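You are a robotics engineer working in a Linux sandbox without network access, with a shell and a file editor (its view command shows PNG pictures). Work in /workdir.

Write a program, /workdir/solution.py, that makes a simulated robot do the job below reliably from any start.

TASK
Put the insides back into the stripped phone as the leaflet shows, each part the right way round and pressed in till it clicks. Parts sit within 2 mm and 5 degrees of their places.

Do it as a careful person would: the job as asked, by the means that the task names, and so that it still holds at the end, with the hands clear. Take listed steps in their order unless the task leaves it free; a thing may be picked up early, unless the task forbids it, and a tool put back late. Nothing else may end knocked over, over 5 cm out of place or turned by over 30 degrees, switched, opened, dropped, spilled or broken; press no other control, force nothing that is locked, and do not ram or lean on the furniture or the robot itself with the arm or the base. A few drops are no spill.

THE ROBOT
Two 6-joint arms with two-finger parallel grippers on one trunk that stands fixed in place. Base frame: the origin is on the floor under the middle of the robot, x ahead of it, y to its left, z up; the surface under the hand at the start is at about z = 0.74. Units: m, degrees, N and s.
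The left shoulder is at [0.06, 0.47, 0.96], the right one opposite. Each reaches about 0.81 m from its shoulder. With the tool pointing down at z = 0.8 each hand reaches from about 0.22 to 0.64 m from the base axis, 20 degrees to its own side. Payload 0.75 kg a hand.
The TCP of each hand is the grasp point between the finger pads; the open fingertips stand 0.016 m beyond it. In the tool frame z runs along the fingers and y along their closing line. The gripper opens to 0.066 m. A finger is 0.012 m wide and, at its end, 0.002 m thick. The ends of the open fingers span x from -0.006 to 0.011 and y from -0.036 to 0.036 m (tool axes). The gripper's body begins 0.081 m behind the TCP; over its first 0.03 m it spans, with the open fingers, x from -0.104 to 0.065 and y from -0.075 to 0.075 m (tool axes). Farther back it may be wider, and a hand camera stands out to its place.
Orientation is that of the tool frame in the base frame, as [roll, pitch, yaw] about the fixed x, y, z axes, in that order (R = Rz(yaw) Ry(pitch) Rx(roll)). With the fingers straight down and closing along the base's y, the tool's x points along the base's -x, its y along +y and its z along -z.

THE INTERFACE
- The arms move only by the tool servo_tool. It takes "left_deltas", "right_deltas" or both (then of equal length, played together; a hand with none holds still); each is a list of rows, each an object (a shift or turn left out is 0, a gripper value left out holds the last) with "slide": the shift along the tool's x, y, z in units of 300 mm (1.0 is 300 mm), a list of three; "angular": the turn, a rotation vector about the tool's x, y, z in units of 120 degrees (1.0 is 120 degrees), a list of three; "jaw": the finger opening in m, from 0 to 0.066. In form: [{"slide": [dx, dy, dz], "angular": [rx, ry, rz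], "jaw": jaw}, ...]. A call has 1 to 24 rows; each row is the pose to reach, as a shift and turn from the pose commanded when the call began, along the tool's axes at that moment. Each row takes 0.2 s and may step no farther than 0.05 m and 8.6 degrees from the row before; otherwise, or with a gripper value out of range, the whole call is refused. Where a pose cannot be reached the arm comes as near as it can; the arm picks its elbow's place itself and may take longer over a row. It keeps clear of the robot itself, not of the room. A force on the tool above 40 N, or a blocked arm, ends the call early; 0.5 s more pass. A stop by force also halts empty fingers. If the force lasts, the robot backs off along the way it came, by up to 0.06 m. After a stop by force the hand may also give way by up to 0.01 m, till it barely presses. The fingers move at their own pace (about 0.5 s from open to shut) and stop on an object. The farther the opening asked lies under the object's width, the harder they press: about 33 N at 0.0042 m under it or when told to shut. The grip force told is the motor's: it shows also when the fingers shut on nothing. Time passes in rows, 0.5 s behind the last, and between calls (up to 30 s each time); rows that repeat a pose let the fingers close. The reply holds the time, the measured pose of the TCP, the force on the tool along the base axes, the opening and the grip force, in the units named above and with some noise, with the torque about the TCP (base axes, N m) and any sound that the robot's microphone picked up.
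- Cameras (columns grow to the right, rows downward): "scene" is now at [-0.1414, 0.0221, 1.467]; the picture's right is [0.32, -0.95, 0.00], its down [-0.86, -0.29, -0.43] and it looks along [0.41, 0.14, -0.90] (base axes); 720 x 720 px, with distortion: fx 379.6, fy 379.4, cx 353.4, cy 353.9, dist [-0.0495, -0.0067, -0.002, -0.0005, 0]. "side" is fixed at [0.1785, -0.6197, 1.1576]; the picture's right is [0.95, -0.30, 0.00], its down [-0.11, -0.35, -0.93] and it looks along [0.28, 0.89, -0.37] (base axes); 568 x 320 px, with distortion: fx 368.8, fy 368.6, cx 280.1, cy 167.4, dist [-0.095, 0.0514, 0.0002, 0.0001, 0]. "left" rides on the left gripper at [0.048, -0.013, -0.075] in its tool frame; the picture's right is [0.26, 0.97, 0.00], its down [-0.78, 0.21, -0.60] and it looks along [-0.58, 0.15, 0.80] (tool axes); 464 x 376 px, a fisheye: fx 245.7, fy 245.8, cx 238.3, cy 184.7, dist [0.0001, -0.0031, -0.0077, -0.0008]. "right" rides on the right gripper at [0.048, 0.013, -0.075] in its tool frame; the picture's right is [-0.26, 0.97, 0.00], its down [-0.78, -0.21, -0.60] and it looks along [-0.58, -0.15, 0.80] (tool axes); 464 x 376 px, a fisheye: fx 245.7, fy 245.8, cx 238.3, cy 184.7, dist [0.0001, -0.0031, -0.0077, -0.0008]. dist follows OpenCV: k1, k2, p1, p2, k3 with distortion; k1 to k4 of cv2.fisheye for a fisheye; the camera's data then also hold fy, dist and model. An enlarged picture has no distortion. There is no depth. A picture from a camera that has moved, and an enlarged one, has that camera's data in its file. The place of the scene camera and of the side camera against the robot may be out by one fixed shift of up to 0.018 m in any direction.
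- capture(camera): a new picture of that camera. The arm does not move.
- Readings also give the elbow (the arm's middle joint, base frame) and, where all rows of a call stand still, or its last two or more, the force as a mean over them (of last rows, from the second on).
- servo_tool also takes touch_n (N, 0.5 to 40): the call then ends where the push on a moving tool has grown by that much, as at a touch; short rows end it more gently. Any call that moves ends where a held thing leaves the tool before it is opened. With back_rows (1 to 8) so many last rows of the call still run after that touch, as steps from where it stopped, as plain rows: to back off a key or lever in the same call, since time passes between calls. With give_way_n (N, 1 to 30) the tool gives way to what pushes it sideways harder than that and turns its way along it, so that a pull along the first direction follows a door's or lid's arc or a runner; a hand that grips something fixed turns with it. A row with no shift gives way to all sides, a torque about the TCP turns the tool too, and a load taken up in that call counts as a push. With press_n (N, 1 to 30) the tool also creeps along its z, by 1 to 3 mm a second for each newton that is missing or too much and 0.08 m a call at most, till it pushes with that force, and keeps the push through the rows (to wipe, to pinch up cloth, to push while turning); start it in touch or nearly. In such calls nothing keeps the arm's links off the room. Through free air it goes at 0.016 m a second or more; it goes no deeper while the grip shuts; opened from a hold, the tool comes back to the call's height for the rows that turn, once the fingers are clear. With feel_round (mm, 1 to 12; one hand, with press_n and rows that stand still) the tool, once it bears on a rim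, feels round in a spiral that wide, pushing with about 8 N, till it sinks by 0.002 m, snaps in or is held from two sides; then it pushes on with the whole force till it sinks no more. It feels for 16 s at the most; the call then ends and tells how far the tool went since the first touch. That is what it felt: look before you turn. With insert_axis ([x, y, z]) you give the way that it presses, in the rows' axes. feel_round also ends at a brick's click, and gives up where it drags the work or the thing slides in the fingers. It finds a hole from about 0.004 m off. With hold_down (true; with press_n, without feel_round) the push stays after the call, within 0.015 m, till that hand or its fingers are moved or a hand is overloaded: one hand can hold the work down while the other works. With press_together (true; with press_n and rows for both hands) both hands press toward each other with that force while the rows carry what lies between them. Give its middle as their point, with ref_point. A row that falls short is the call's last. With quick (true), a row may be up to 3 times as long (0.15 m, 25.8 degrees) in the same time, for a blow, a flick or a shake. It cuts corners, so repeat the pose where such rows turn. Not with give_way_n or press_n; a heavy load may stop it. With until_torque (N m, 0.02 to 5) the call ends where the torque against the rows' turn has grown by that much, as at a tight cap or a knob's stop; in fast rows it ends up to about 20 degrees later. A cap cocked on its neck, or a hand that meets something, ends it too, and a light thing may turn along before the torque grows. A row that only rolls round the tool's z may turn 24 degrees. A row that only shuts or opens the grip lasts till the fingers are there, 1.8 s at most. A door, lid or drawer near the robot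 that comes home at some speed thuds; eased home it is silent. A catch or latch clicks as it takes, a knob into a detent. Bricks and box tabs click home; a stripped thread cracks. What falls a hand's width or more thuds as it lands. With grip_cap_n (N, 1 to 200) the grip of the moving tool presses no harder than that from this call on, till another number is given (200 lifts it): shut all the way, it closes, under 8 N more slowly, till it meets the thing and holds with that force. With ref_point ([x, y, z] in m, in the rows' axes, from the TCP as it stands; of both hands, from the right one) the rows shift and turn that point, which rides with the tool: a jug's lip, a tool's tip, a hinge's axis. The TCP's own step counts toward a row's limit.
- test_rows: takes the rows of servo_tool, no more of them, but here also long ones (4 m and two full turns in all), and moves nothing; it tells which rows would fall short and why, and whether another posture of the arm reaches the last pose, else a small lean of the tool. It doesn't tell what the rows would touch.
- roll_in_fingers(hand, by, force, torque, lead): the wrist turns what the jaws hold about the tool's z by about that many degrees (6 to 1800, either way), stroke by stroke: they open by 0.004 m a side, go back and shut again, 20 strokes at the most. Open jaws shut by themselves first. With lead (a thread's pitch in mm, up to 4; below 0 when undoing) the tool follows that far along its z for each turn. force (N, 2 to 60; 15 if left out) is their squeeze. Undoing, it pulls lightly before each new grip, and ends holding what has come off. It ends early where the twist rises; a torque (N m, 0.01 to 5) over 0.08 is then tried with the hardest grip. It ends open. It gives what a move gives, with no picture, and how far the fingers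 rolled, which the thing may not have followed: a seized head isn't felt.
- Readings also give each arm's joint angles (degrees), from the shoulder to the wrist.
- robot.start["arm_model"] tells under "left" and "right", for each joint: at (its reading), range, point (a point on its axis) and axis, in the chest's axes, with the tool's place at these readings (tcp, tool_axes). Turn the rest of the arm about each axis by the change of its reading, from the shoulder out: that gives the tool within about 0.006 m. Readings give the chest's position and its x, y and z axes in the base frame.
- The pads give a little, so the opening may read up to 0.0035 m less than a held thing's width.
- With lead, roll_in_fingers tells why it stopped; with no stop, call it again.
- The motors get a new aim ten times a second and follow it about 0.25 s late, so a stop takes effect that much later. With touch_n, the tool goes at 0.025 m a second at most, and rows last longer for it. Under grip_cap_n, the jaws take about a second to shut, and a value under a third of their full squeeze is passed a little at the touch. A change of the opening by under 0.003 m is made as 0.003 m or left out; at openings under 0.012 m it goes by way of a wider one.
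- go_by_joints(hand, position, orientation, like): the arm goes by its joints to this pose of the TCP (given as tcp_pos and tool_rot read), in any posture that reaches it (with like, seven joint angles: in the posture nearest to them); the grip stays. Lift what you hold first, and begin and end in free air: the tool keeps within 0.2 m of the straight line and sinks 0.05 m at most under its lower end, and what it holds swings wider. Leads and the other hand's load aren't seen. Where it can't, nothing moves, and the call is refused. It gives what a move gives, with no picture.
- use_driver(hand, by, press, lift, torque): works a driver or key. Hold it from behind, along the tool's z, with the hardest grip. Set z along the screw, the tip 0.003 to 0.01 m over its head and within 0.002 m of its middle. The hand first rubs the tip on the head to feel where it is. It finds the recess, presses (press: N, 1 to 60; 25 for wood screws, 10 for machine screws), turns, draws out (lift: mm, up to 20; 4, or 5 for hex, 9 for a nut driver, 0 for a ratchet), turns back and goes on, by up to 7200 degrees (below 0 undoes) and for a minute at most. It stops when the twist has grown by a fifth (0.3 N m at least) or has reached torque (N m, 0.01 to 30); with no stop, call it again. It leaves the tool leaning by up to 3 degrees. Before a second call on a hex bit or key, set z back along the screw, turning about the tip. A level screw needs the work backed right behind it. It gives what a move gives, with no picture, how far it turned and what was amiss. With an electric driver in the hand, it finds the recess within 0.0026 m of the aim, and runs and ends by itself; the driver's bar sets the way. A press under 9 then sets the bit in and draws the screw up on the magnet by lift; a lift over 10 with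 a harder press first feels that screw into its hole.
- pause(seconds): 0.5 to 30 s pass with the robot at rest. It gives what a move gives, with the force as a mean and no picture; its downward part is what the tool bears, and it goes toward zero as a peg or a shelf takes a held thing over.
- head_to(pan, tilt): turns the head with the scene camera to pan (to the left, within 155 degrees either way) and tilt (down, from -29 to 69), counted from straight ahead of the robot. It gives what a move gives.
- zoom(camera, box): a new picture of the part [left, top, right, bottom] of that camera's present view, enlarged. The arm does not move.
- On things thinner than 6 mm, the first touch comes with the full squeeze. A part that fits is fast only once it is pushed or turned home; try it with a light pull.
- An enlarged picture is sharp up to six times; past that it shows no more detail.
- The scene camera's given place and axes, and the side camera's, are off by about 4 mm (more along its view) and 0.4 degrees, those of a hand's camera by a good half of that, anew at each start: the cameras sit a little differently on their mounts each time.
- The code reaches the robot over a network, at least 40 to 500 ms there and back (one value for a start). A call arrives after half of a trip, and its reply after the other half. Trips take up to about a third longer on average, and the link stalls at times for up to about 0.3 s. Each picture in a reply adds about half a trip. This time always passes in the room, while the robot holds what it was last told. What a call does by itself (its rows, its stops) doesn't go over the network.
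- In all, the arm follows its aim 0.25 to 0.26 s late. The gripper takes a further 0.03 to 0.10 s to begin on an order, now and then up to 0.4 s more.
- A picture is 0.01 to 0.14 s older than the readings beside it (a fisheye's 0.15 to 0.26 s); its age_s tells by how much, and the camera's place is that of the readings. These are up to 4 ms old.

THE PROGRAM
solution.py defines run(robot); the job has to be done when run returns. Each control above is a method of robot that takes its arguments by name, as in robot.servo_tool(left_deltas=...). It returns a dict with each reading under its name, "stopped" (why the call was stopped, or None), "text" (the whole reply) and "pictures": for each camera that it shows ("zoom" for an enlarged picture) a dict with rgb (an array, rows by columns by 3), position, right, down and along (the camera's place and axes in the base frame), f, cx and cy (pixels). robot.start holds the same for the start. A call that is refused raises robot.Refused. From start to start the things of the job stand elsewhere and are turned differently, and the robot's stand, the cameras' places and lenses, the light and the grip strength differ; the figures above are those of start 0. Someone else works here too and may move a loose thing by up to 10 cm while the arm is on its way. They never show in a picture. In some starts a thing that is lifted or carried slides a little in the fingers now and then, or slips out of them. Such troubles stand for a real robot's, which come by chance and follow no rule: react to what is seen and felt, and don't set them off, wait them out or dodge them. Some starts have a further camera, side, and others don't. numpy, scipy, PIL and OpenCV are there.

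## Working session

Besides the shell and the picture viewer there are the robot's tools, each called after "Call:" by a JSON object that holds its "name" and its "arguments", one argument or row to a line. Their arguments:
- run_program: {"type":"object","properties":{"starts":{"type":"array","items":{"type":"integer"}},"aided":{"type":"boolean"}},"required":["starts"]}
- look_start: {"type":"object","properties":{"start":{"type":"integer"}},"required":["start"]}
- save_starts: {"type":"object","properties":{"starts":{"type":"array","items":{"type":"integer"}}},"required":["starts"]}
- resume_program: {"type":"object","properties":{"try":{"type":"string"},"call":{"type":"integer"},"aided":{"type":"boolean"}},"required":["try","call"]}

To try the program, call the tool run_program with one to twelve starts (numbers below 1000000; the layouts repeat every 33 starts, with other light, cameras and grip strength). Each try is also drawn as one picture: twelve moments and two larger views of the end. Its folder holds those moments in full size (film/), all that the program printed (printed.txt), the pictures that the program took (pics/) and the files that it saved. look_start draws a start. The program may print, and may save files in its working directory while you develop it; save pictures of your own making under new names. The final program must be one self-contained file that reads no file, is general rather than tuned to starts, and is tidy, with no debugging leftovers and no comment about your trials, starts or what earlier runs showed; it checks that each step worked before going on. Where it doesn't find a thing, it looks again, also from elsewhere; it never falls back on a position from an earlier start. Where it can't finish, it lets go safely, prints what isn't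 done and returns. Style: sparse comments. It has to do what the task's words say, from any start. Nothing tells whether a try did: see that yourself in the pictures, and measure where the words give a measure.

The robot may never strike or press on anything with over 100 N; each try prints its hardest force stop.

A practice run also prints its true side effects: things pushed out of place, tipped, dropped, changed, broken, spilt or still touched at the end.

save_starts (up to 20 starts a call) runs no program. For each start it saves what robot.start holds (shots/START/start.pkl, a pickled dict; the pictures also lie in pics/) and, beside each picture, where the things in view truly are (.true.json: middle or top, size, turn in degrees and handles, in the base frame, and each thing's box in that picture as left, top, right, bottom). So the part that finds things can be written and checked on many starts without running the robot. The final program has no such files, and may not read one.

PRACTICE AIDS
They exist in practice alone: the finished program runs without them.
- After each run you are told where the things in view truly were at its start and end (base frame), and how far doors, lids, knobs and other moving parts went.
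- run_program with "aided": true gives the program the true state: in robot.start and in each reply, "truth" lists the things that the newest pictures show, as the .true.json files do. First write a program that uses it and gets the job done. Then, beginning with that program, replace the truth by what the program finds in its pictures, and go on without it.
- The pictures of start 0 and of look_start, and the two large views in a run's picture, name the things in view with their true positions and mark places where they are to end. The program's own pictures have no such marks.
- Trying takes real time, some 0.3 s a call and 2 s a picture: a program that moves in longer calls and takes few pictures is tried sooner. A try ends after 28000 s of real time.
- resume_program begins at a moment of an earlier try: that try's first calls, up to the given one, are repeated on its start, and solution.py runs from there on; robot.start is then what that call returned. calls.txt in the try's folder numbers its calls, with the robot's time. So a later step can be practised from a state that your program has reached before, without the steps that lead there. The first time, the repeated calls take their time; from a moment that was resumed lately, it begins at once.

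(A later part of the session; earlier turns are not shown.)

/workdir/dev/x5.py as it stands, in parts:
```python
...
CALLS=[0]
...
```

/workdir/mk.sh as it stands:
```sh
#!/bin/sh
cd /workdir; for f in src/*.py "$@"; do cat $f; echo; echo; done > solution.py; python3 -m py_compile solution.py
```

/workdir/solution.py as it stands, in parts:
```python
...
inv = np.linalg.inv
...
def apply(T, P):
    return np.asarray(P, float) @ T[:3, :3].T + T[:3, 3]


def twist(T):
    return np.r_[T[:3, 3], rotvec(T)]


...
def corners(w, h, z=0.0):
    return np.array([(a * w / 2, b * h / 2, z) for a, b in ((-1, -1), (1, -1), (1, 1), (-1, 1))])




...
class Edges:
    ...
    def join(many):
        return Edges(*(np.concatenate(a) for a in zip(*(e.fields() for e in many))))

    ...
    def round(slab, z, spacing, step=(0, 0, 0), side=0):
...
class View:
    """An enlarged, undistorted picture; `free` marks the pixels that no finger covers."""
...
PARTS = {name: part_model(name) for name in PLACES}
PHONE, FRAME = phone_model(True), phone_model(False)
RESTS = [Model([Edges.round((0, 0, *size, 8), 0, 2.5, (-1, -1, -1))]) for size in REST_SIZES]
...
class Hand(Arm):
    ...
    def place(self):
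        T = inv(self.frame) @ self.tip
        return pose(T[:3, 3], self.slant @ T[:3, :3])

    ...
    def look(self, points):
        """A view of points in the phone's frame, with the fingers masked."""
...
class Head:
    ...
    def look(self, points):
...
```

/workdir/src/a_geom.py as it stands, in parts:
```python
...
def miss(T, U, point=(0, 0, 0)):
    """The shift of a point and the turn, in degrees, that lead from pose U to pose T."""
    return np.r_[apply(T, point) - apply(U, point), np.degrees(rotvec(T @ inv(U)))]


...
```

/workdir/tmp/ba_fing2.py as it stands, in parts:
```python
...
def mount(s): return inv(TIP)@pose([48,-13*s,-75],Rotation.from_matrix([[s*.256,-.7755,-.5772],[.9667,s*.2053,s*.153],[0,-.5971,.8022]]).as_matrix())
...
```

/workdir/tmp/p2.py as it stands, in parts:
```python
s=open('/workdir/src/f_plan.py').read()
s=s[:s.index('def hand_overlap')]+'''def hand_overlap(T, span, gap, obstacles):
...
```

```bash
cd /workdir && cat src/e_hand.py src/f_plan.py
```

```text
CLEAR = 34.0
PALM = np.array([(x, y, z) for x, half, z in ((108, 30, 97), (30, 75, 85), (-60, 75, 80)) for y in (-half, 0, half)])


def spread(*groups):
    """A covariance from groups of deviations, each three lengths and then angles."""
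    return np.diag(np.concatenate([np.r_[group[:3], np.radians(group[3:])] for group in groups]) ** 2)


# The readings' errors: the phone's pose, the six joints' zeros and the tip's pose; and their share that varies.
DOUBT = spread([12, 12, 12, 0.3, 0.3, 1] + 6 * [2], [2, 2, 2, 0.5, 0.5, 0.5])
PLAY = spread([0] * 6 + [0.05, 0.05, 0.05, 0.2, 0.05, 0.2], [0.4, 0.4, 0.4, 0.2, 0.2, 0.1])


def camera_pose(picture):
    axes = np.c_[picture["right"], picture["down"], picture["along"]]
    return pose(1000 * np.array(picture["position"]), Rotation.from_matrix(axes).as_matrix())


class Hand(Arm):
    """An arm with its camera, commanded in the phone's frame; sightings correct its readings."""

    def __init__(self, robot, hand):
        super().__init__(robot, hand)
        self.lens = robot.start["pictures"][hand]
        self.mount, self.calibrated = inv(self.tip) @ camera_pose(self.lens), False
        self.frame, self.local, self.errors, self.doubt = np.eye(4), np.eye(4), np.zeros(18), DOUBT
        self.load = np.zeros((1, 3))

    def placed(self, q, errors):
        return untwist(errors[:6]) @ inv(self.frame) @ self.links(q + errors[6:12])[0] @ untwist(errors[12:]) @ self.local

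    def joints(self, T):
        errors = self.errors
        return self.solve(self.frame @ inv(untwist(errors[:6])) @ T @ inv(untwist(errors[12:]) @ self.local), errors[6:12])

    @property
    def place(self):
        return self.placed(self.q, self.errors)

    @property
    def camera(self):
        return self.place @ self.mount

    @property
    def holding(self):
        return self.width > 3 and self.squeeze > 4

    def slopes(self, W):
        """How a landmark at W seems to shift with each of the errors."""
        back = inv(self.place) @ W
        return 1e4 * np.array([twist(inv(W) @ self.placed(self.q, self.errors + d) @ back) for d in 1e-4 * np.eye(18)]).T

    def learn(self, W, seen, noise):
        """A Kalman update from a landmark at W; gives False where the sighting isn't credible."""
        J, off = self.slopes(W), twist(inv(seen) @ W)
        weight = inv(J @ (self.doubt + PLAY) @ J.T + noise)
        self.surprise = off @ weight @ off
        if off @ weight @ off > 60:
            return False
        self.errors = self.errors + self.doubt @ J.T @ weight @ off
        self.local = untwist((PLAY @ J.T @ weight @ off)[12:])
        self.doubt = self.doubt - self.doubt @ J.T @ weight @ J @ self.doubt + 0.1 * PLAY
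        return True

    def correct(self, T):
        self.local = self.local @ inv(self.place) @ T

    def outward(self, point):
        out = (point - apply(inv(self.frame), self.shoulder)) * (1, 1, 0)
        return out / norm(out)

    def attainable(self, T, point=(0, 0, 0), spare=0.0, leans=range(55), sideways=False):
        """T, leant about a point of the tool as far as the arm needs, with that lean and the joints."""
        centre = apply(T, point)
        out = self.outward(centre)
        axis = np.cross(T[:3, 1] * np.sign(T[:3, 1] @ out) if sideways else out, (0, 0, 1))
        excess = norm(apply(self.frame @ T, self.wrist) - self.shoulder) - self.length
        for lean in (lean for lean in leans if 6 * lean + 10 > excess):
            U = pose(centre, rot(np.radians(lean) * axis)) @ pose(-centre) @ T
            q = self.joints(pose(spare * out) @ U)
            if q is not None:
                return U, lean, q
        raise Setback("out of reach")

    def lifted(self, T, height=CLEAR):
        """T, raised till the hand and its load are clear of everything."""
        points = apply(T, np.vstack([PALM, self.load, np.zeros(3)]))
        deck = DECK[2] + 15 - self.frame[2, 3]
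        floor = np.where(apply(self.frame, points)[:, 0] < DECK[0] / 2 + 15, max(deck, height), height)
        return flat(z=max(np.max(floor - points[:, 2]), 0)) @ T

    def overlooking(self, point, side, lean):
        """A pose from which the camera looks down on a point."""
        x, y, _ = -self.outward(point)
        T = flat(*point, np.degrees(np.arctan2(y, x)) + side) @ flat(-25, 0, 75)
        return self.attainable(T, (25, 0, -75), 15, range(lean, 55, 3))[0]

    def go(self, T, within=3.0):
        T, _, q = self.attainable(T)
        for _ in range(4):
            if np.abs(miss(T, self.place)).max() < within:
                break
            self.step(q - self.q)

    def settle(self, T, within, point=(0, 0, 0)):
        """Creeps to T and tells whether it got there; `borne` is set where something is in the way."""
        T, stalls = self.links(self.attainable(T, point)[2])[0], 0
        for _ in range(45):
            error = miss(T, self.tip, point)
            if np.any(np.abs(error) > within) and stalls <= 3:
                self.nudge(T, np.array(within), point)
                high = miss(T, self.tip, point)[2] < min(error[2] + 0.15, -within[2])
                stalls = stalls + 1 if high and self.extra[1] > 0 else 0
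            else:
                self.rest()
        self.rest()
        self.borne = stalls > 3
        return np.all(np.abs(miss(T, self.tip, point)) <= within)

    def rise(self, height=CLEAR):
        T = self.lifted(self.place, height)
        if T[2, 3] > self.place[2, 3] + 4:
            self.step(np.radians([0, -0.05, 0, 0, 0, 0]))
            self.go(T)

    def sweep(self, goal):
        """Goes by the joints, in short legs that keep over everything."""
        legs = 1 + int(np.max(np.abs(goal - self.q) / (0.4, 0.25, 0.35, 0.5, 0.4, 1.1)))
        for q in np.linspace(self.q, goal, legs + 1)[1:-1]:
            T = self.placed(q, self.errors)
            q[1] -= (self.lifted(T, CLEAR + 6) - T)[2, 3] / norm(((self.frame @ T)[:3, 3] - self.shoulder)[:2])
            self.step(q - self.q)
        self.step(goal - self.q)

    def travel(self, T):
        self.rise()
        self.local = np.eye(4)
        T, _, goal = self.attainable(self.lifted(self.attainable(self.lifted(T))[0]))
        self.sweep(goal)
        self.go(T)

    def rest(self):
        if not self.still:
            self.read(self.robot.pause(seconds=0.5))
            self.still = True

    def jaw(self, opening, squeeze=15):
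        rows = [{"jaw": float(np.clip(opening, 0, 66)) / 1000}] * 2
        self.read(self.robot.servo_tool(**{f"{self.hand}_deltas": rows}, grip_cap_n=squeeze))

    def let_go(self):
        """Eases the grip first, so that the pads don't flick the part."""
        opening = self.width + LET_GO + 0.6
        self.jaw(0, 2.5)
        self.jaw(opening, 2.5)
        if self.width < opening - 1:
            self.jaw(self.width + LET_GO + 0.2)
        self.load = np.zeros((1, 3))

    def view(self, points):
        """An enlarged picture round points given in the camera's frame."""
        r = np.hypot(points[:, 0], points[:, 1]) + 1e-9
        uv = points[:, :2] * (np.arctan2(r, points[:, 2]) / r)[:, None] * self.lens["f"]
        uv += self.lens["cx"], self.lens["cy"]
        low = np.clip(uv.min(0), (30, 0), (390, 290))
        high = np.clip(uv.max(0), low + 36, (440, 340))
        return View(self.robot.zoom(camera=self.hand, box=[int(a) for a in (*low, *high)])["pictures"]["zoom"])

    def look(self, points):
        """A view of points in the phone's frame, with the fingers masked."""
        self.rest()
        view = self.view(apply(inv(self.camera), points))
        for side in (-1, 1):
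            hull = np.vstack([finger(side, self.width, up) for up in (0, 65)])
            view.cover(apply(inv(self.mount), hull), 2 + 0.003 * view.f)
        return view

    def calibrate(self, stations):
        """Finds the camera's place against the fingertips from their outlines, before several backgrounds."""
        T, views, widths = inv(self.mount), [], []
        around = np.vstack([corners(20, 18, -6), corners(20, 26, 24)])
        for station in stations:
            self.travel(station)
            self.rest()
            views += [self.view(apply(T @ flat(0, side * self.width / 2), around)) for side in (-1, 1)]
            widths.append(self.width)
        fit = max((Fit(views, finger_edges(np.mean(widths)), T @ flat(x, y, z), 3, (5, 5, 5, 0.1, 0.1, 0.1))
                   for x in (-2, 2) for y in (-2, 2) for z in (-6, -1, 4)), key=lambda fit: fit.quality)
        if fit.quality < 0.5:
            raise Setback("the fingertips aren't to be seen")
        self.mount = inv(fit.T)
        return fit.quality

    def feel(self, depth=20):
        """Sinks till something bears the hand."""
        T, stalls = self.place, 0
        while stalls < 2 and self.place[2, 3] > T[2, 3] - depth:
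            z = self.place[2, 3]
            self.step(self.attainable(flat(z=z - 1.5 - T[2, 3]) @ T)[2] - self.q)
            stalls = stalls + 1 if self.place[2, 3] > z - 0.3 else 0

    def push(self, T, point):
        """Sets a point of the tool down at pose T and bears straight down on it, harder till it clicks."""
        clicks = self.clicks
        self.settle(flat(z=1.7) @ T, (0.6, 0.6, 0.8, 1.5, 1.5, 3), point)
        self.step(self.attainable(flat(z=-0.5) @ T, point)[2] - self.q)
        rest, (tip, axes, points) = self.q - self.sag, self.links(self.q)
        load = -np.cross(axes, apply(tip, point) - points)[:, 2] / STIFFNESS
        for force in range(8, 40, 3):
            if self.clicks > clicks or norm(self.force) > 34:
                break
            self.command(rest + force * load, np.zeros(6))
        self.command(rest + 4 * load, np.zeros(6))


class Head:
    """The scene camera."""

    def __init__(self, robot):
        self.robot, self.lens, self.frame = robot, robot.start["pictures"]["scene"], np.eye(4)

    @property
    def camera(self):
        return inv(self.frame) @ camera_pose(self.lens)

    def face(self, point):
        x, y, z = apply(self.frame, point) - camera_pose(self.lens)[:3, 3]
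        self.robot.head_to(pan=float(np.degrees(np.arctan2(y, x))),
                           tilt=float(min(np.degrees(np.arctan2(-z, np.hypot(x, y))), 68)))
        self.lens = self.robot.capture(camera="scene")["pictures"]["scene"]

    def look(self, points):
        P = apply(inv(self.camera), points)
        uv = self.lens["f"] * P[:, :2] / P[:, 2:] + (self.lens["cx"], self.lens["cy"])
        size = np.array(np.shape(self.lens["rgb"])[1::-1])
        low = np.clip(uv.min(0), 0, size - 60)
        high = np.clip(uv.max(0), low + 50, size - 1)
        return View(self.robot.zoom(camera="scene", box=[int(a) for a in (*low, *high)])["pictures"]["zoom"])


def sight(eye, model, W, radius, views=None, others=(), **options):
    """Looks for a thing within `radius` mm of the pose W; gives the best fit, with its pose and score."""
    views = views or [eye.look(apply(W, corners(*[1.5 * model.radius + 2 * radius + 8] * 2)))]
    back = inv(eye.camera)
    fit = model.find(views, back @ W, radius, others=[(other, back @ T) for other, T in others], **options)
    fit.pose = eye.camera @ fit.T
    return fit


def along_sight(eye, W, z):
    """W, moved along the line of sight to the height z."""
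    ray = (W - eye.camera)[:3, 3]
    return pose(ray * (z - W[2, 3]) / ray[2]) @ W
def body(name):
    """A part's width, length and the height of its sides."""
    slab = SHAPES[name][0]
    return slab[2], slab[3], max(slab[6], 1.5)


def height(name):
    return max(slab[6] for slab in SHAPES[name])


def seat(name):
    return flat(*PLACES[name], COVERS.get(name, FLOOR))


def block(name, W):
    return W, *body(name)[:2], W[2, 3] + height(name)


# What the hand must keep out of, as (pose, width, length, top); the last stands for all behind the mat.
FIXTURES = [(flat(), 178, 100, RIBS), (flat(), 190, 112, -0.5), (flat(), 244, 26, -13), (flat(), 3000, 3000, MAT),
            *[(flat(0, 35.7 * side), 152, 2.6, RIM) for side in (-1, 1)],
            *[(flat(75 * side), 2.1, 74, RIM) for side in (-1, 1)], (flat(0, 650), 3000, 1000, 300)]


def overlap(points, obstacles, margin):
    """How far points have to be raised to clear the obstacles; negative where there is room under them."""
    depth = -np.inf
    for T, w, h, top in obstacles:
        local = np.abs((points - T[:3, 3]) @ T[:3, :3])
        inside = (local[:, 0] < w / 2 + margin) & (local[:, 1] < h / 2 + margin)
        if inside.any():
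            depth = max(depth, top - points[inside, 2].min())
    return depth


def hand_overlap(T, span, gap, obstacles):
    """The same for a hand at T whose fingers open by `gap` from `span`."""
    up, along, across = np.meshgrid([0, 1, 2, 4, 7, 12, 20, 30], np.linspace(0, 1, 7), np.linspace(0, 1, 4))
    inner, outer = span / 2 + 0.1 * up, (span + gap) / 2 + 1.6 + 0.47 * up
    points = np.stack([-5 - 0.19 * up + along * (10 + 0.54 * up), inner + across * (outer - inner), up], -1)
    fingers = np.vstack([points.reshape(-1, 3) * (1, side, 1) for side in (-1, 1)])
    return max(overlap(apply(T, fingers), obstacles, 0.3), overlap(apply(T, PALM), obstacles, 15) + 4)


class Grasp:
    """A way to hold a part; it leans away from the hand's camera, about the line of closing."""

    def __init__(self, name, yaw, lean, share):
        w, h, self.top = body(name)
        self.name, self.yaw, self.lean = name, yaw, lean
        self.span, length = (h, w) if yaw % 180 == 0 else (w, h)
        self.offset = share * np.clip(length / 2 - 6, 0, 26)
        self.level = self.top - (3.2 if name in COVERS else 2.4) - max(lean - 20, 0) / 40
        self.cost = (max(lean - 10, 0) / 20) ** 2 + abs(lean - 10) / 100 + (self.offset / 20) ** 2
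        corner = (self.offset + max(5 - lean / 6, 1), 0, 0)
        self.low = flat(yaw=yaw) @ pose(corner, rot((0, np.radians(lean), 0))) @ flat(-5)


SKEWS = (0, 2, 4, 6, 8, 10, 13, 16, 20, 25, 30)


def strain(q):
    """A cost for postures in which the arm is hard to steer: elbow or wrist nearly straight, roll at its end."""
    return (max(0.85 - q[2], 0) / 0.35) ** 2 + 4 * max(0.45 - abs(q[4]), 0) + 5 * (abs(q[5]) > 2.85)


class Move:
    """One hand's carrying of a part from `start` to `goal`, with a cost for how awkward it is."""

    def __init__(self, hand, grasp, start, goal, obstacles):
        self.hand, self.grasp, self.target = hand, grasp, goal
        taking, skew, first = hand.attainable(start @ grasp.low, spare=4, leans=SKEWS, sideways=True)
        uneven = grasp.span * np.sin(np.radians(skew))
        low = flat(z=-uneven / 2) @ inv(start) @ taking
        giving, tilt, last = hand.attainable(goal @ low, inv(low)[:3, 3], 4, SKEWS, sideways=True)
        self.goal = giving @ inv(low)
        self.cost = (grasp.cost + (skew + tilt) * (0.1 + grasp.span / 100) + strain(first) + strain(last)
                     + 0.5 * (abs(first[5] - last[5]) > 3.3))
        wanted = hand_overlap(goal @ low, grasp.span, LET_GO, obstacles) + HEADROOM
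        options = []
        for gap in (min(10, 66 - grasp.span), 5, 2.5):
            lowest = hand_overlap(start @ low, grasp.span, gap, obstacles)
            level = max(min(max(wanted, 0.3), grasp.level), lowest + 0.1)
            cost = (10 - gap) / 10 + max(level - grasp.level, 0) ** 2 + 20 * (level > grasp.top - 0.8)
            fall = (0.1 if goal[2, 3] > 0 else 0.02) * max(wanted - level, 0) ** 2
            options.append((cost + fall, gap, level, level < lowest + 0.7))
        cost, self.gap, level, self.grounded = min(options)
        self.cost += cost + (level > grasp.level) * grasp.span / 40
        self.T = flat(z=level) @ low
        self.skew, self.tilt, self.elbows, self.level = skew, tilt, np.degrees([first[2], last[2]]), level


def best_move(hands, name, start, goal, obstacles, limit, failed=()):
    """The cheapest move that costs less than `limit`, or None."""
    best = None
    grasps = [Grasp(name, *way) for way in itertools.product((0, 90, 180, 270), range(0, 51, 5), (0, 0.5, 1))]
    for grasp, hand in itertools.product(sorted(grasps, key=lambda grasp: grasp.cost), hands):
        if grasp.span < 60 and grasp.cost < limit:
            with suppress(Setback):
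                move = Move(hand, grasp, start, goal, obstacles)
                move.cost += failed.count((hand, grasp.yaw))
                if move.cost < limit:
                    best, limit = move, move.cost
    return best
```

```bash
cd /workdir && cat src/f_survey.py src/g_job.py dev/dbg.py dev/x5.py
```

```text
SPOTS = [flat(x, y, MAT) for x, y in ((25, -105), (0, -150), (50, -150), (-40, -100), (80, -100))]
TILES = list(itertools.product(range(-300, 301, 150), (-150, 0, 150)))


class Bench:
    """What lies where, in the phone's frame."""

    def __init__(self, robot):
        self.head = Head(robot)
        self.hands = [Hand(robot, "left"), Hand(robot, "right")]
        self.rests, self.loose, self.seated, self.pedestals = {}, {}, {}, {}

    def park(self, hand):
        spot = flat(320, hand.shoulder[1], hand.shoulder[2] + 20)
        if norm((spot - hand.tip)[:3, 3]) > 30:
            hand.rise(CLEAR + 40)
            hand.sweep(hand.solve(spot))

    def find_phone(self):
        for x, y in ((480, 60), (480, -200), (480, 320), (700, 60)):
            guess = flat(x, y, 760)
            self.head.face(guess[:3, 3])
            rough = levelled(sight(self.head, PHONE, guess, 220, turn=90).pose)
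            view = self.head.look(apply(rough, corners(240, 160)))
            fit = max((sight(self.head, PHONE, rough @ flat(yaw=yaw), 3, [view]) for yaw in (0, 180)), key=score)
            if fit.score > 0.45:
                for eye in (self.head, *self.hands):
                    eye.frame = levelled(fit.pose)
                return
        raise Setback("the phone isn't to be seen")

    def survey(self):
        """Finds the rests, and the parts that lie squarely on them."""
        for hand in self.hands:
            self.park(hand)
        wide, found = self.head.look(corners(760, 420, PLATE)), []
        for rest, size in zip(RESTS, REST_SIZES):
            rough = sight(self.head, rest, flat(z=PLATE), 340, [wide], turn=90, slack=(1, 0.1)).pose
            view = self.head.look(apply(rough, corners(*np.add(size, 20))))
            fit = sight(self.head, rest, rough, 3, [view], slack=(3, 0.1))
            if fit.score > 0.5:
                self.rests[rest] = levelled(fit.pose, PLATE)
                found += [(sight(self.head, PARTS[name], fit.pose @ flat(z=PEDESTAL - PLATE), size[1] / 2 - 20, [view],
                                 turn=(0, 90, 180, 270), slack=(0.1, 0.1), count=6), name, rest)
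                          for name in PLACES if name not in self.seated]
        taken = {}
        for fit, name, rest in sorted(found, key=lambda entry: -entry[0].score):
            if fit.score > 0.5 and name not in taken and not any(near(fit.pose, T, 12, 360) for T in taken.values()):
                taken[name] = levelled(fit.pose, PEDESTAL)
                self.pedestals.setdefault(name, (rest, inv(self.rests[rest]) @ taken[name]))
        self.loose.update(taken)

    def stands(self):
        return {name: self.rests[rest] @ T for name, (rest, T) in self.pedestals.items()}

    def obstacles(self, name):
        deck = inv(self.head.frame) @ flat(z=DECK[2])
        return [*FIXTURES, (deck, *DECK[:2], deck[2, 3]),
                *[(self.rests[rest], *size, PLATE) for rest, size in zip(RESTS, REST_SIZES) if rest in self.rests],
                *[(W, *np.multiply(body(other)[:2], 0.65), PEDESTAL) for other, W in self.stands().items()],
                *[block(other, W) for other, W in {**self.loose, **self.seated}.items() if other != name]]

    def ground(self, name, W, margin=0):
        """The height of the highest thing under a part at W."""
        points = np.mgrid[-6:7, -6:7, :1].reshape(3, -1).T / 12 * body(name)
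        return overlap(apply(levelled(W, 0), points), self.obstacles(name), margin)

    def others(self, name=None):
        return [(PARTS[other], W) for other, W in self.seated.items() if other != name]

    def route(self, name, failed=()):
        """The best next move: to the part's seat, or to a spot where it can be taken anew, by either hand."""
        start, obstacles = self.loose[name], self.obstacles(name)
        goal = flat(z=DROP) @ seat(name)
        best = best_move(self.hands, name, start, goal, obstacles, 100, failed)
        cost = best.cost if best else 100
        stands = [W for other, W in self.stands().items() if other in self.seated and min(body(other)[:2]) > 12]
        for spot, yaw in itertools.product((stands if name in COVERS else []) + SPOTS, range(0, 360, 45)):
            spot = levelled(spot) @ flat(yaw=yaw)
            if cost < 2.8 or self.ground(name, spot, 10) > spot[2, 3] + 0.5:
                continue
            second = best_move(self.hands, name, spot, goal, obstacles, cost - 2.3)
            first = second and best_move(self.hands, name, start, flat(z=1.5) @ spot, obstacles,
                                         cost - second.cost - 2.3, failed)
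            if first:
                best, cost = first, first.cost + second.cost + 2
                first.then = second
        if not best:
            raise Setback("no hand can carry it")
        return best
# How near the hand has to come, in mm along and degrees about x, y and z.
ROUGH = (1.2, 1.2, 1.2, 1.2, 1.2, 1.5)
TAKE = (0.9, 0.9, 0.4, 0.7, 0.7, 1.2)
LAY = (0.45, 0.45, 0.8, 1, 1, 0.7)
FINE = (0.19, 0.19, 0.7, 0.9, 0.9, 0.35)
SCALES = (0.92, 0.96, 1.0, 1.04, 1.09)
TIPPED = [pose(R=rot(angle * np.array(axis))) for angle in (0.3, -0.3, 0.65, -0.65) for axis in ((1, 0, 0), (0, 1, 0))]
NAIL = np.array([5.0, 0, 0])


class Job(Bench):
    def approach(self, hand, T):
        for other in self.hands:
            if other is not hand:
                self.park(other)
        if not hand.calibrated:
            shoulder = apply(inv(hand.frame), hand.shoulder)
            rest = min((W[:3, 3] for W in (flat(), *self.rests.values())), key=lambda point: norm(point - shoulder))
            hand.jaw(66)
            hand.calibrate([hand.overlooking(rest + (0, y, 0), side, 0) for y, side in ((0, -60), (-50, -90), (-25, 60))])
            for point, side, lean in ((rest, 60, 18), (np.zeros(3), 60, 0), (np.zeros(3), -60, 18)):
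                hand.travel(hand.overlooking(point, side, lean))
                hand.calibrated |= self.bearings(hand)
            if not hand.calibrated:
                raise Setback("the hand's camera finds no landmark")
        hand.travel(T)

    def bearings(self, hand, others=()):
        """Corrects the hand's readings by the nearest of the phone and the rests."""
        hand.local = np.eye(4)
        marks = sorted([(PHONE, flat()), *self.rests.items()], key=lambda mark: norm((mark[1] - hand.place)[:2, 3]))
        for model, W in marks[:2]:
            J, play = hand.slopes(W), spread([0.5, 0.5, 0.1, 0.05, 0.05, 0.3] if model is PHONE else [4, 4, 0.3, 0.1, 0.1, 1])
            unsure = np.sqrt(np.diag(J @ (hand.doubt + PLAY) @ J.T + play))
            fit = sight(hand, model, W, 4 + 2.5 * unsure[:2].max(), others=[*self.others(), *others],
                        slack=(unsure[2], np.degrees(unsure[3:5].max())), scales=(0.9, 1, 1.1) if unsure[2] > 6 else (1,))
            blur = inv(fit.info / 16 + inv(spread([50, 50, 50, 20, 20, 20])))
            if fit.score > 0.5 and hand.learn(W, fit.pose, blur + play):
                if model is not PHONE and blur[0, 0] + blur[1, 1] < 4:
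                    self.rests[model] = levelled(hand.camera @ fit.T, PLATE)
                return True
        return False

    def fix(self, hand, name, W):
        """The same from close by, by the frame's edges round a part's seat; the part is at W."""
        views = [hand.look(corners(152, 74, RIBS)), hand.look(apply(seat(name), corners(*np.add(body(name)[:2], 30))))]
        fit = sight(hand, FRAME, flat(), 2.5, views, [*self.others(name), (PARTS[name], W)], slack=(1, 0.3))
        if fit.score < 0.45:
            raise Setback("the phone's edges aren't where they should be")
        hand.correct(inv(fit.pose) @ hand.place)

    def inspect(self, hand, name, W, radius, slack=(10, 0.3)):
        """The part's pose; where it isn't as expected, it is sought farther off, turned and tipped."""
        model, others = PARTS[name], self.others(name)
        best = sight(hand, model, W, radius, None, others, scales=SCALES if slack[0] > 2 else (1,), slack=slack)
        for radius, turn, tips, enough in ((6, 20, [np.eye(4)], 0.55), (35, 180, [np.eye(4)], 0.5), (10, 180, TIPPED, 0.47)):
            if best.score < enough:
                views = [hand.look(apply(W, corners(*[1.5 * model.radius + 2 * radius + 8] * 2)))]
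                fit = max((sight(hand, model, W @ tip, radius, views, others, scales=SCALES[::2], slack=(10, 10), turn=turn)
                           for tip in tips), key=score)
                best = fit if fit.score > best.score + 0.05 else best
        if best.score < 0.42:
            self.loose.pop(name, None)
            raise Setback("it isn't where it was")
        self.loose[name] = self.last = best.pose
        return best.pose

    def search(self, name):
        """Looks all over the bench for a part, beginning where it was last: from the head, then from the hands."""
        self.survey()
        tiles = [self.last[:2, 3]] + sorted(TILES, key=lambda tile: norm(tile - self.last[:2, 3]))
        best = 1 if name in self.loose else 0.4
        for close, tile in itertools.product((False, True), tiles):
            if best > 0.55:
                break
            eye = self.hands[int(tile[0] > 80)] if close else self.head
            if close:
                self.approach(eye, flat(z=40) @ eye.overlooking(np.r_[tile, MAT], 60, 9))
            fit = sight(eye, PARTS[name], flat(*tile, -10), 85, others=self.others(name), turn=180, slack=(10, 10),
                        count=6, scales=(0.93, 1.07) if close else (1,))
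            others = [T for other, T in {**self.loose, **self.seated}.items() if other != name]
            if fit.score > best and (fit.score > 0.55 or not any(near(fit.pose, T, 6, 360) for T in others)):
                self.loose[name], best = fit.pose if tilt_of(fit.pose) > 12 else levelled(fit.pose), fit.score
        if name not in self.loose:
            raise Setback("it isn't to be seen")

    def pick(self, name, move):
        hand, planned = move.hand, self.loose[name]
        self.approach(hand, planned @ move.T)
        hand.jaw(move.grasp.span + 10)
        self.bearings(hand)
        W = self.inspect(hand, name, planned, 12)
        if not near(W, planned, 12, 15):
            raise Setback("it has been moved")
        hand.go(flat(z=14) @ W @ move.T)
        hand.settle(flat(z=9) @ W @ move.T, ROUGH)
        W = self.inspect(hand, name, W, 4)
        ground = self.ground(name, W)
        if abs(W[2, 3] - ground) < 3 and tilt_of(W) < 4:
            W = self.inspect(hand, name, along_sight(hand, W, ground), 2, (0.03, 0.3))
        cost, move = move.cost, Move(hand, move.grasp, W, move.target, self.obstacles(name))
        if move.cost > cost + 2:
            raise Setback("it has to be taken another way")
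        if move.gap < 6:
            hand.jaw(move.grasp.span + move.gap)
        if move.grounded:
            tilt = min(15 / move.grasp.span, 0.8)
            hand.settle(flat(z=3) @ W @ move.T, (0.7, 0.7, 1, tilt, tilt, 1))
            hand.feel(6)
        if not move.grounded or not near(hand.place, W @ move.T, 1.5, 2):
            hand.settle(W @ move.T, TAKE)
        W = self.inspect(hand, name, W, 2, (0.03, 0.3))
        if not near(hand.place, W @ move.T, 2.5, 4) or (hand.place - W @ move.T)[2, 3] > 0.7 + 0.6 * move.grounded:
            raise Setback("the fingers aren't round it")
        held = inv(hand.place) @ W
        hand.jaw(0)
        if not hand.holding or abs(hand.width + 0.6 - move.grasp.span) > 2.5:
            hand.jaw(move.grasp.span + move.gap)
            raise Setback("the grip missed")
        self.move, self.held, hand.load = move, held, apply(held, corners(*body(name)[:2]))
        hand.rise()

    def put(self, name):
        move, hand = self.move, self.move.hand
        on_phone = near(move.target, seat(name), 1, 1)
        close = FINE if on_phone and name not in COVERS else LAY
        hand.travel(move.goal @ inv(self.held))
        self.bearings(hand, [(PARTS[name], hand.place @ self.held)])
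        hand.go(flat(z=10) @ self.release_pose(name))
        raised = 0
        for above, within in [(3, ROUGH)] + 7 * [(0, close)]:
            hand.settle(flat(z=above + raised) @ self.release_pose(name), within, self.held[:3, 3])
            if hand.borne:
                raised = max((hand.place - self.release_pose(name))[2, 3] + 0.8 - above, 0)
            self.held = inv(hand.place) @ self.inspect(hand, name, hand.place @ self.held, 2, (0.03, 1))
            if on_phone:
                self.fix(hand, name, hand.place @ self.held)
            error = miss(flat(z=raised) @ self.release_pose(name), hand.place, self.held[:3, 3])
            if np.all(np.abs(error) < 1.25 * np.array(close)):
                break
        self.loose[name] = levelled(hand.place @ self.held, move.target[2, 3] - 1.5)
        hand.let_go()
        hand.rise()

    def release_pose(self, name):
        move, held = self.move, self.held
        T = move.hand.attainable(move.goal @ inv(held), held[:3, 3], spare=2)[0]
        lowest = apply(T @ held, corners(*body(name)[:2]))[:, 2].min()
        fingers = hand_overlap(T, move.grasp.span, LET_GO, self.obstacles(name))
        return flat(z=max(move.target[2, 3] - lowest, fingers + HEADROOM)) @ T

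    def pressing_pose(self, name):
        """The hand that best presses a part, and its pose with the fingers' ends on the part's middle."""
        spot, options = flat(z=height(name) + 1) @ seat(name), []
        for hand, yaw in itertools.product(self.hands, range(0, 360, 45)):
            with suppress(Setback):
                T, lean, q = hand.attainable(spot @ flat(yaw=yaw) @ pose(R=rot((0, 0.17, 0))) @ pose(-NAIL), NAIL, 18)
                if hand_overlap(flat(z=0.5) @ T, 0, 0, self.obstacles(name)) < 0 and T[2, 0] < 0:
                    options.append((lean / 10 + strain(q) + np.abs(q - hand.q) @ (3, 1, 1, 0.3, 0.3, 0.3), hand, T))
        if not options:
            raise Setback("no hand can press it")
        return min(options, key=lambda option: option[0])[1:]

    def press(self, name):
        hand, T = self.pressing_pose(name)
        self.approach(hand, T)
        hand.jaw(66)
        self.bearings(hand, [(PARTS[name], seat(name))])
        above = 9 + 33 * abs(T[2, 1])
        hand.go(flat(z=above + 5) @ T)
        hand.settle(flat(z=above) @ T, ROUGH, NAIL)
        self.fix(hand, name, seat(name))
        if not near(self.inspect(hand, name, flat(z=1) @ seat(name), 4, (0.03, 0.3)), seat(name), 1.3, 4):
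            raise Setback("it lies beside its seat")
        hand.jaw(0)
        clicks = hand.clicks
        hand.push(T, NAIL)
        hand.rise()
        if hand.clicks == clicks:
            raise Setback("it didn't click")

    def recover(self, keep):
        """Lifts the hands; unless it is to be kept, what one still holds is set down on the mat."""
        for hand in self.hands:
            try:
                if len(hand.load) > 1 and not hand.holding:
                    self.last, hand.load = hand.place @ self.held, np.zeros((1, 3))
                    self.loose.pop(self.move.grasp.name, None)
                hand.rise()
                if hand.holding and not keep:
                    spot = pose((25, -120, MAT + 15), hand.place[:3, :3])
                    hand.travel(spot)
                    hand.go(spot)
                    hand.feel()
                    self.last = hand.place @ self.held
                    self.loose.pop(self.move.grasp.name, None)
                    hand.let_go()
                    hand.rise()
            except Setback as trouble:
                print(f"{hand.hand} hand: {trouble}")

    def fit(self, name):
        """Works on a part till its click is heard."""
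        clicks, failed, pressed, troubles = sum(hand.clicks for hand in self.hands), [], 0, 0
        self.last = self.loose.get(name, flat())
        for _ in range(30):
            try:
                if any(hand.holding for hand in self.hands):
                    self.put(name)
                elif name not in self.loose:
                    self.search(name)
                elif near(self.loose[name], seat(name), 1.3, 4) and pressed < 2:
                    pressed += 1
                    self.press(name)
                else:
                    move, pressed, troubles = self.route(name, failed), 0, 0
                    failed.append((move.hand, move.grasp.yaw))
                    self.pick(name, move)
                    failed.pop()
            except Setback as trouble:
                print(f"{name}: {trouble}")
                troubles += 1
                self.recover(keep=troubles < 3)
            if sum(hand.clicks for hand in self.hands) > clicks:
                self.seated[name] = seat(name)
                self.loose.pop(name, None)
                return True
        return False


def run(robot):
    job = Job(robot)
    try:
        for hand in job.hands:
            job.park(hand)
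        job.find_phone()
        job.survey()
        for name in PLACES:
            if not job.fit(name):
                break
    except Setback as trouble:
        print(trouble)
    job.recover(keep=False)
    for hand in job.hands:
        with suppress(Setback):
            job.park(hand)
    missing = [name for name in PLACES if name not in job.seated]
    print(f"Not fitted: {', '.join(missing)}." if missing else "All parts have clicked in.")
import pickle,time
np.set_printoptions(precision=2,suppress=True,linewidth=200)
LOG=[];NPIC=[0];T0=time.time()
def save(): pickle.dump(LOG,open('log.pkl','wb'))
def tw(T): return twist(T)*[1,1,1,57.3,57.3,57.3]
NAMES={**{id(m):n for n,m in PARTS.items()},id(PHONE):'phone',id(FRAME):'frame',id(RESTS[0]):'long',id(RESTS[1]):'short'}
def say(*a): LINES.append(' '.join(str(x) for x in a));open('say.txt','a').write(LINES[-1]+'\n')
LINES=[]
_vi=View.__init__
def vi(self,p):
    _vi(self,p);NPIC[0]+=1;self.n=NPIC[0];cv2.imwrite(f'v{self.n:03d}.png',self.rgb[...,::-1])
View.__init__=vi
_sight=sight
def sight(eye,model,W,radius,views=None,others=(),**o):
    views=views or [eye.look(apply(W, corners(*[1.5 * model.radius + 2 * radius + 8] * 2)))]
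    U,s=_sight(eye,model,W,radius,views,others,**o);back=inv(eye.camera);n=NAMES.get(id(model),'?')
    for view in views: LOG.append(dict(n=view.n,first=views[0].n,name=n,f=view.f,c=view.centre,T=back@U,W=W,U=U,score=s,cam=eye.camera,eye=getattr(eye,'hand','head'),tip=getattr(eye,'tip',None),mount=getattr(eye,'mount',None),w=getattr(eye,'width',0),radius=radius,o=o,others=[(NAMES.get(id(m)),back@T) for m,T in others]))
    d=tw(inv(W)@U)
    if hasattr(eye,'place') and model.radius>60: d[:3]=apply(U@inv(W),eye.place[:3,3])-eye.place[:3,3]
    say(f'    v{views[0].n} {LOG[-1]["eye"][0]} {n[:6]} r{radius:.0f} s{s:.2f}',d)
    return U,s
def truth(r,n):
    t={t['name']:t for t in r['truth']}[{'battery':'phone battery','phone':'stripped phone frame'}.get(n,n)]
    return flat(*np.array(t['centre'][:2])*1000,t['foot_top_z'][0]*1000,t['yaw'])
NCALL=[0]
def wrapm(cls,n,before=None,after=None):
    f=getattr(cls,n)
    def g(self,*a,**k):
        if before: before(self,*a)
        r=f(self,*a,**k)
        if after: after(self,r,*a)
        return r
    setattr(cls,n,g)
def _rd(self,r,reply):
    NCALL[0]+=1
    x=[l for l in reply.get('text','').split('\n') if l.startswith('heard')]
    if x or reply.get('stopped'): say('  !! call',NCALL[0],'t',reply['t'],x,(reply.get('stopped') or '')[:60],round(self.width,1))
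wrapm(Arm,'read',after=_rd)
PUSH=[None]
def _cmd(self,r,aim,wanted):
    if PUSH[0] is not None and not wanted.any(): say('      F',self.force,'at',apply(self.place,PUSH[0][1])-apply(*PUSH[0]))
wrapm(Arm,'command',after=_cmd)
wrapm(Hand,'push',lambda s,T,p:PUSH.__setitem__(0,(T,p)),lambda s,r,*a:(PUSH.__setitem__(0,None),say('  == click',r)))
N0=[0]
wrapm(Hand,'settle',lambda s,*a:N0.__setitem__(0,NCALL[0]),lambda s,r,T,w,p=(0,0,0):NCALL[0]-N0[0]>14 and say('   settle',NCALL[0]-N0[0],s.error(s.reading(T),p)))
wrapm(Hand,'jaw',after=lambda s,r,o:o==0 and s.width>2 and say('  grip',round(s.width,1),s.squeeze))
wrapm(Hand,'feel',after=lambda s,r,*a:say('  feel',s.place[:3,3]))
wrapm(Hand,'calibrate',after=lambda s,r:say('  calib',round(r,2),s.mount[:3,3]))
def ms(m): return f'{m.hand.hand[0]} yaw{yaw_of(m.T):.0f} lean{m.grasp.lean} off{m.grasp.offset:.0f} h{(m.T-m.grasp.low)[2,3]:.1f} gap{m.gap:.0f} cost{m.cost:.1f} to {m.goal[:3,3]}'
wrapm(Job,'pick',lambda s,n,m:say('## PICK',n,ms(m),'t',m.hand.reply['t'],'real',round(time.time()-T0)),lambda s,r,n,m:say('  held',tw(m.T@r),'call',CALLS[0]))
wrapm(Job,'put',after=lambda s,r,n,m,h:say('  == released',tw(inv(seat(n))@s.loose[n])))
wrapm(Job,'press',lambda s,n:say('  PRESS'))
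_print=print
def print(*a): say('>>>>',*a)
_run=run
CALLS=[0]
class Counting:
    def __init__(s,r): s.r=r;s.start=r.start;s.Refused=r.Refused
    def __getattr__(s,n):
        def f(**k):
            CALLS[0]+=1;return getattr(s.r,n)(**k)
        return f
def run(robot):
    try: _run(Counting(robot))
    finally: save();_print(LINES[-1][:90],'setbacks',sum('>>>>' in l for l in LINES)-1,'real',round(time.time()-T0))
```

```bash
cd /workdir && cat dev/x5.py | head -12; cat sb.sh sl.sh; cat tmp/ov2.py; cat tmp/zc.py; cat tmp/raw.py
```

```text
_run=run
CALLS=[0]
class Counting:
    def __init__(s,r): s.r=r;s.start=r.start;s.Refused=r.Refused
    def __getattr__(s,n):
        def f(**k):
            CALLS[0]+=1;return getattr(s.r,n)(**k)
        return f
def run(robot):
    try: _run(Counting(robot))
    finally: save();_print(LINES[-1][:90],'setbacks',sum('>>>>' in l for l in LINES)-1,'real',round(time.time()-T0))
#!/bin/sh
# sb.sh RUNPREFIX : setbacks per start (line number, count, text)
for d in /workdir/runs/$1*; do echo "== $(basename $d) $(grep calib $d/say.txt | awk '{print $2}' | xargs)"; grep -n '>>>>' $d/say.txt | grep -v 'Not fitted\|All parts' | sed 's/>>>> //;s/; the comm.*//' | awk -F: '{n=$1;$1="";if($0==p){c++}else{if(p!="")print f,"x"c,p;p=$0;c=1;f=n}}END{if(p!="")print f,"x"c,p}' | cut -c1-130; done
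#!/bin/sh
# sl.sh RUN A B : lines of say.txt
sed -n "$2,$3p" /workdir/runs/$1/say.txt | grep -v ' h ' | sed 's/  */ /g;s/\[ /[/g;s/ \]/]/g;s/; the comm.*//' | cut -c1-130
from ov import *
ims=[]
for a in sys.argv[1:]:
    r,ns=a.split(':');L={l['n']:l for l in load(r)};ims+=[pic(L[int(n)]) for n in ns.split(',')]
grid(ims,min(3,len(ims)),420)
import glob,re,sys
for d in sorted(glob.glob('/workdir/runs/'+sys.argv[1]+'*')):
    o=[];name=None
    for l in open(d+'/say.txt'):
        if l.startswith('## PICK'): name=l.split()[2][:2]+l.split()[3][:1]
        m=re.match(r'\s+v\d+ ([lr]) ',l)
        if m: h=m[1]
        if 'calib' in l: o.append(re.sub(r'\s+',' ',l.strip())[6:])
        if l.strip().startswith('F '): z=l.split('[')[-1].replace(']','').split()[-1]
        if 'click True' in l: o.append(f'{h}{float(z):.1f}')
    print(d[-2:],*o)
from ov import *
ims=[]
for a in sys.argv[1:]:
    r,ns=a.split(':')
    for n in ns.split(','):
        im=(255*(cv2.imread(f'{rd(r)}/v{int(n):03d}.png')/255)**.7).astype(np.uint8);cv2.putText(im,f'{r} {n}',(4,14),0,.5,(0,255,255));ims.append(im)
grid(ims,min(4,len(ims)),340)
```

```bash
cd /workdir && cat > dev/dbg.py <<'EOF'
import pickle,time
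np.set_printoptions(precision=2,suppress=True,linewidth=200)
LOG=[];NPIC=[0];T0=time.time()
def save(): pickle.dump(LOG,open('log.pkl','wb'))
def tw(T): return twist(T)*[1,1,1,57.3,57.3,57.3]
NAMES={**{id(m):n for n,m in PARTS.items()},id(PHONE):'phone',id(FRAME):'frame',id(RESTS[0]):'long',id(RESTS[1]):'short'}
def say(*a): LINES.append(' '.join(str(x) for x in a));open('say.txt','a').write(LINES[-1]+'\n')
LINES=[]
_vi=View.__init__
def vi(self,p):
    _vi(self,p);NPIC[0]+=1;self.n=NPIC[0];cv2.imwrite(f'v{self.n:03d}.png',self.rgb[...,::-1])
View.__init__=vi
_sight=sight
def sight(eye,model,W,radius,views=None,others=(),**o):
    views=views or [eye.look(apply(W, corners(*[1.5 * model.radius + 2 * radius + 8] * 2)))]
    fit=_sight(eye,model,W,radius,views,others,**o);U,s=fit.pose,fit.score;back=inv(eye.camera);n=NAMES.get(id(model),'?')
    for view in views: LOG.append(dict(n=view.n,first=views[0].n,name=n,f=view.f,c=view.centre,T=back@U,W=W,U=U,score=s,cam=eye.camera,eye=getattr(eye,'hand','head'),tip=getattr(eye,'tip',None),mount=getattr(eye,'mount',None),w=getattr(eye,'width',0),radius=radius,o=o,others=[(NAMES.get(id(m)),back@T) for m,T in others]))
    d=tw(inv(W)@U)
    if hasattr(eye,'place') and model.radius>60: d[:3]=apply(U@inv(W),eye.place[:3,3])-eye.place[:3,3]
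    say(f'    v{views[0].n} {LOG[-1]["eye"][0]} {n[:6]} r{radius:.0f} s{s:.2f}',d)
    return fit
NCALL=[0]
def wrapm(cls,n,before=None,after=None):
    f=getattr(cls,n)
    def g(self,*a,**k):
        if before: before(self,*a)
        r=f(self,*a,**k)
        if after: after(self,r,*a)
        return r
    setattr(cls,n,g)
def _rd(self,r,reply):
    NCALL[0]+=1
    x=[l for l in reply.get('text','').split('\n') if l.startswith('heard')]
    if x or reply.get('stopped'): say('  !! call',CALLS[0],'t',reply['t'],x,(reply.get('stopped') or '')[:60],round(self.width,1))
wrapm(Arm,'read',after=_rd)
PUSH=[None]
def _cmd(self,r,aim,wanted):
    if PUSH[0] is not None and not wanted.any(): say('      F',self.force,'at',apply(self.place,PUSH[0][1])-apply(*PUSH[0]))
wrapm(Arm,'command',after=_cmd)
wrapm(Hand,'push',lambda s,T,p:PUSH.__setitem__(0,(T,p)),lambda s,r,*a:PUSH.__setitem__(0,None))
N0=[0]
wrapm(Hand,'settle',lambda s,*a:N0.__setitem__(0,NCALL[0]),lambda s,r,T,w,p=(0,0,0):(NCALL[0]-N0[0]>20 or not r or s.borne) and say('   settle',NCALL[0]-N0[0],r,'borne'*int(s.borne),miss(T,s.place,p)))
wrapm(Hand,'jaw',after=lambda s,r,o,*a:o==0 and s.width>2 and say('  grip',round(s.width,1),s.squeeze))
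wrapm(Hand,'feel',after=lambda s,r,*a:say('  feel',s.place[:3,3]))
wrapm(Hand,'learn',after=lambda s,r,*a:(s.surprise>15 or not r) and say('  surprise',round(s.surprise)))
wrapm(Hand,'calibrate',after=lambda s,r,*a:say('  calib',round(r,2),s.mount[:3,3]))
def ms(m): return f'{m.hand.hand[0]} yaw{m.grasp.yaw} lean{m.grasp.lean} sk{m.skew} ti{m.tilt} off{m.grasp.offset:.0f} h{m.level:.1f} gap{m.gap:.0f} {"G" if m.grounded else ""} cost{m.cost:.1f} to {m.target[:3,3].round()}'
wrapm(Job,'pick',lambda s,n,m:say('## PICK',n,ms(m),'call',CALLS[0],'real',round(time.time()-T0)),lambda s,r,n,m:say('  held',tw(s.move.T@s.held),'call',CALLS[0]))
wrapm(Job,'put',after=lambda s,r,n:say('  == released',tw(inv(s.move.target)@s.loose[n]),'call',CALLS[0]))
wrapm(Job,'press',lambda s,n:say('  PRESS'))
_print=print
def print(*a): say('>>>>',*a)
EOF
./mk.sh dev/dbg.py dev/x5.py && echo ok; python3 -m pyflakes solution.py 2>&1 | head
```

```text
ok
python3.13: No module named pyflakes
```

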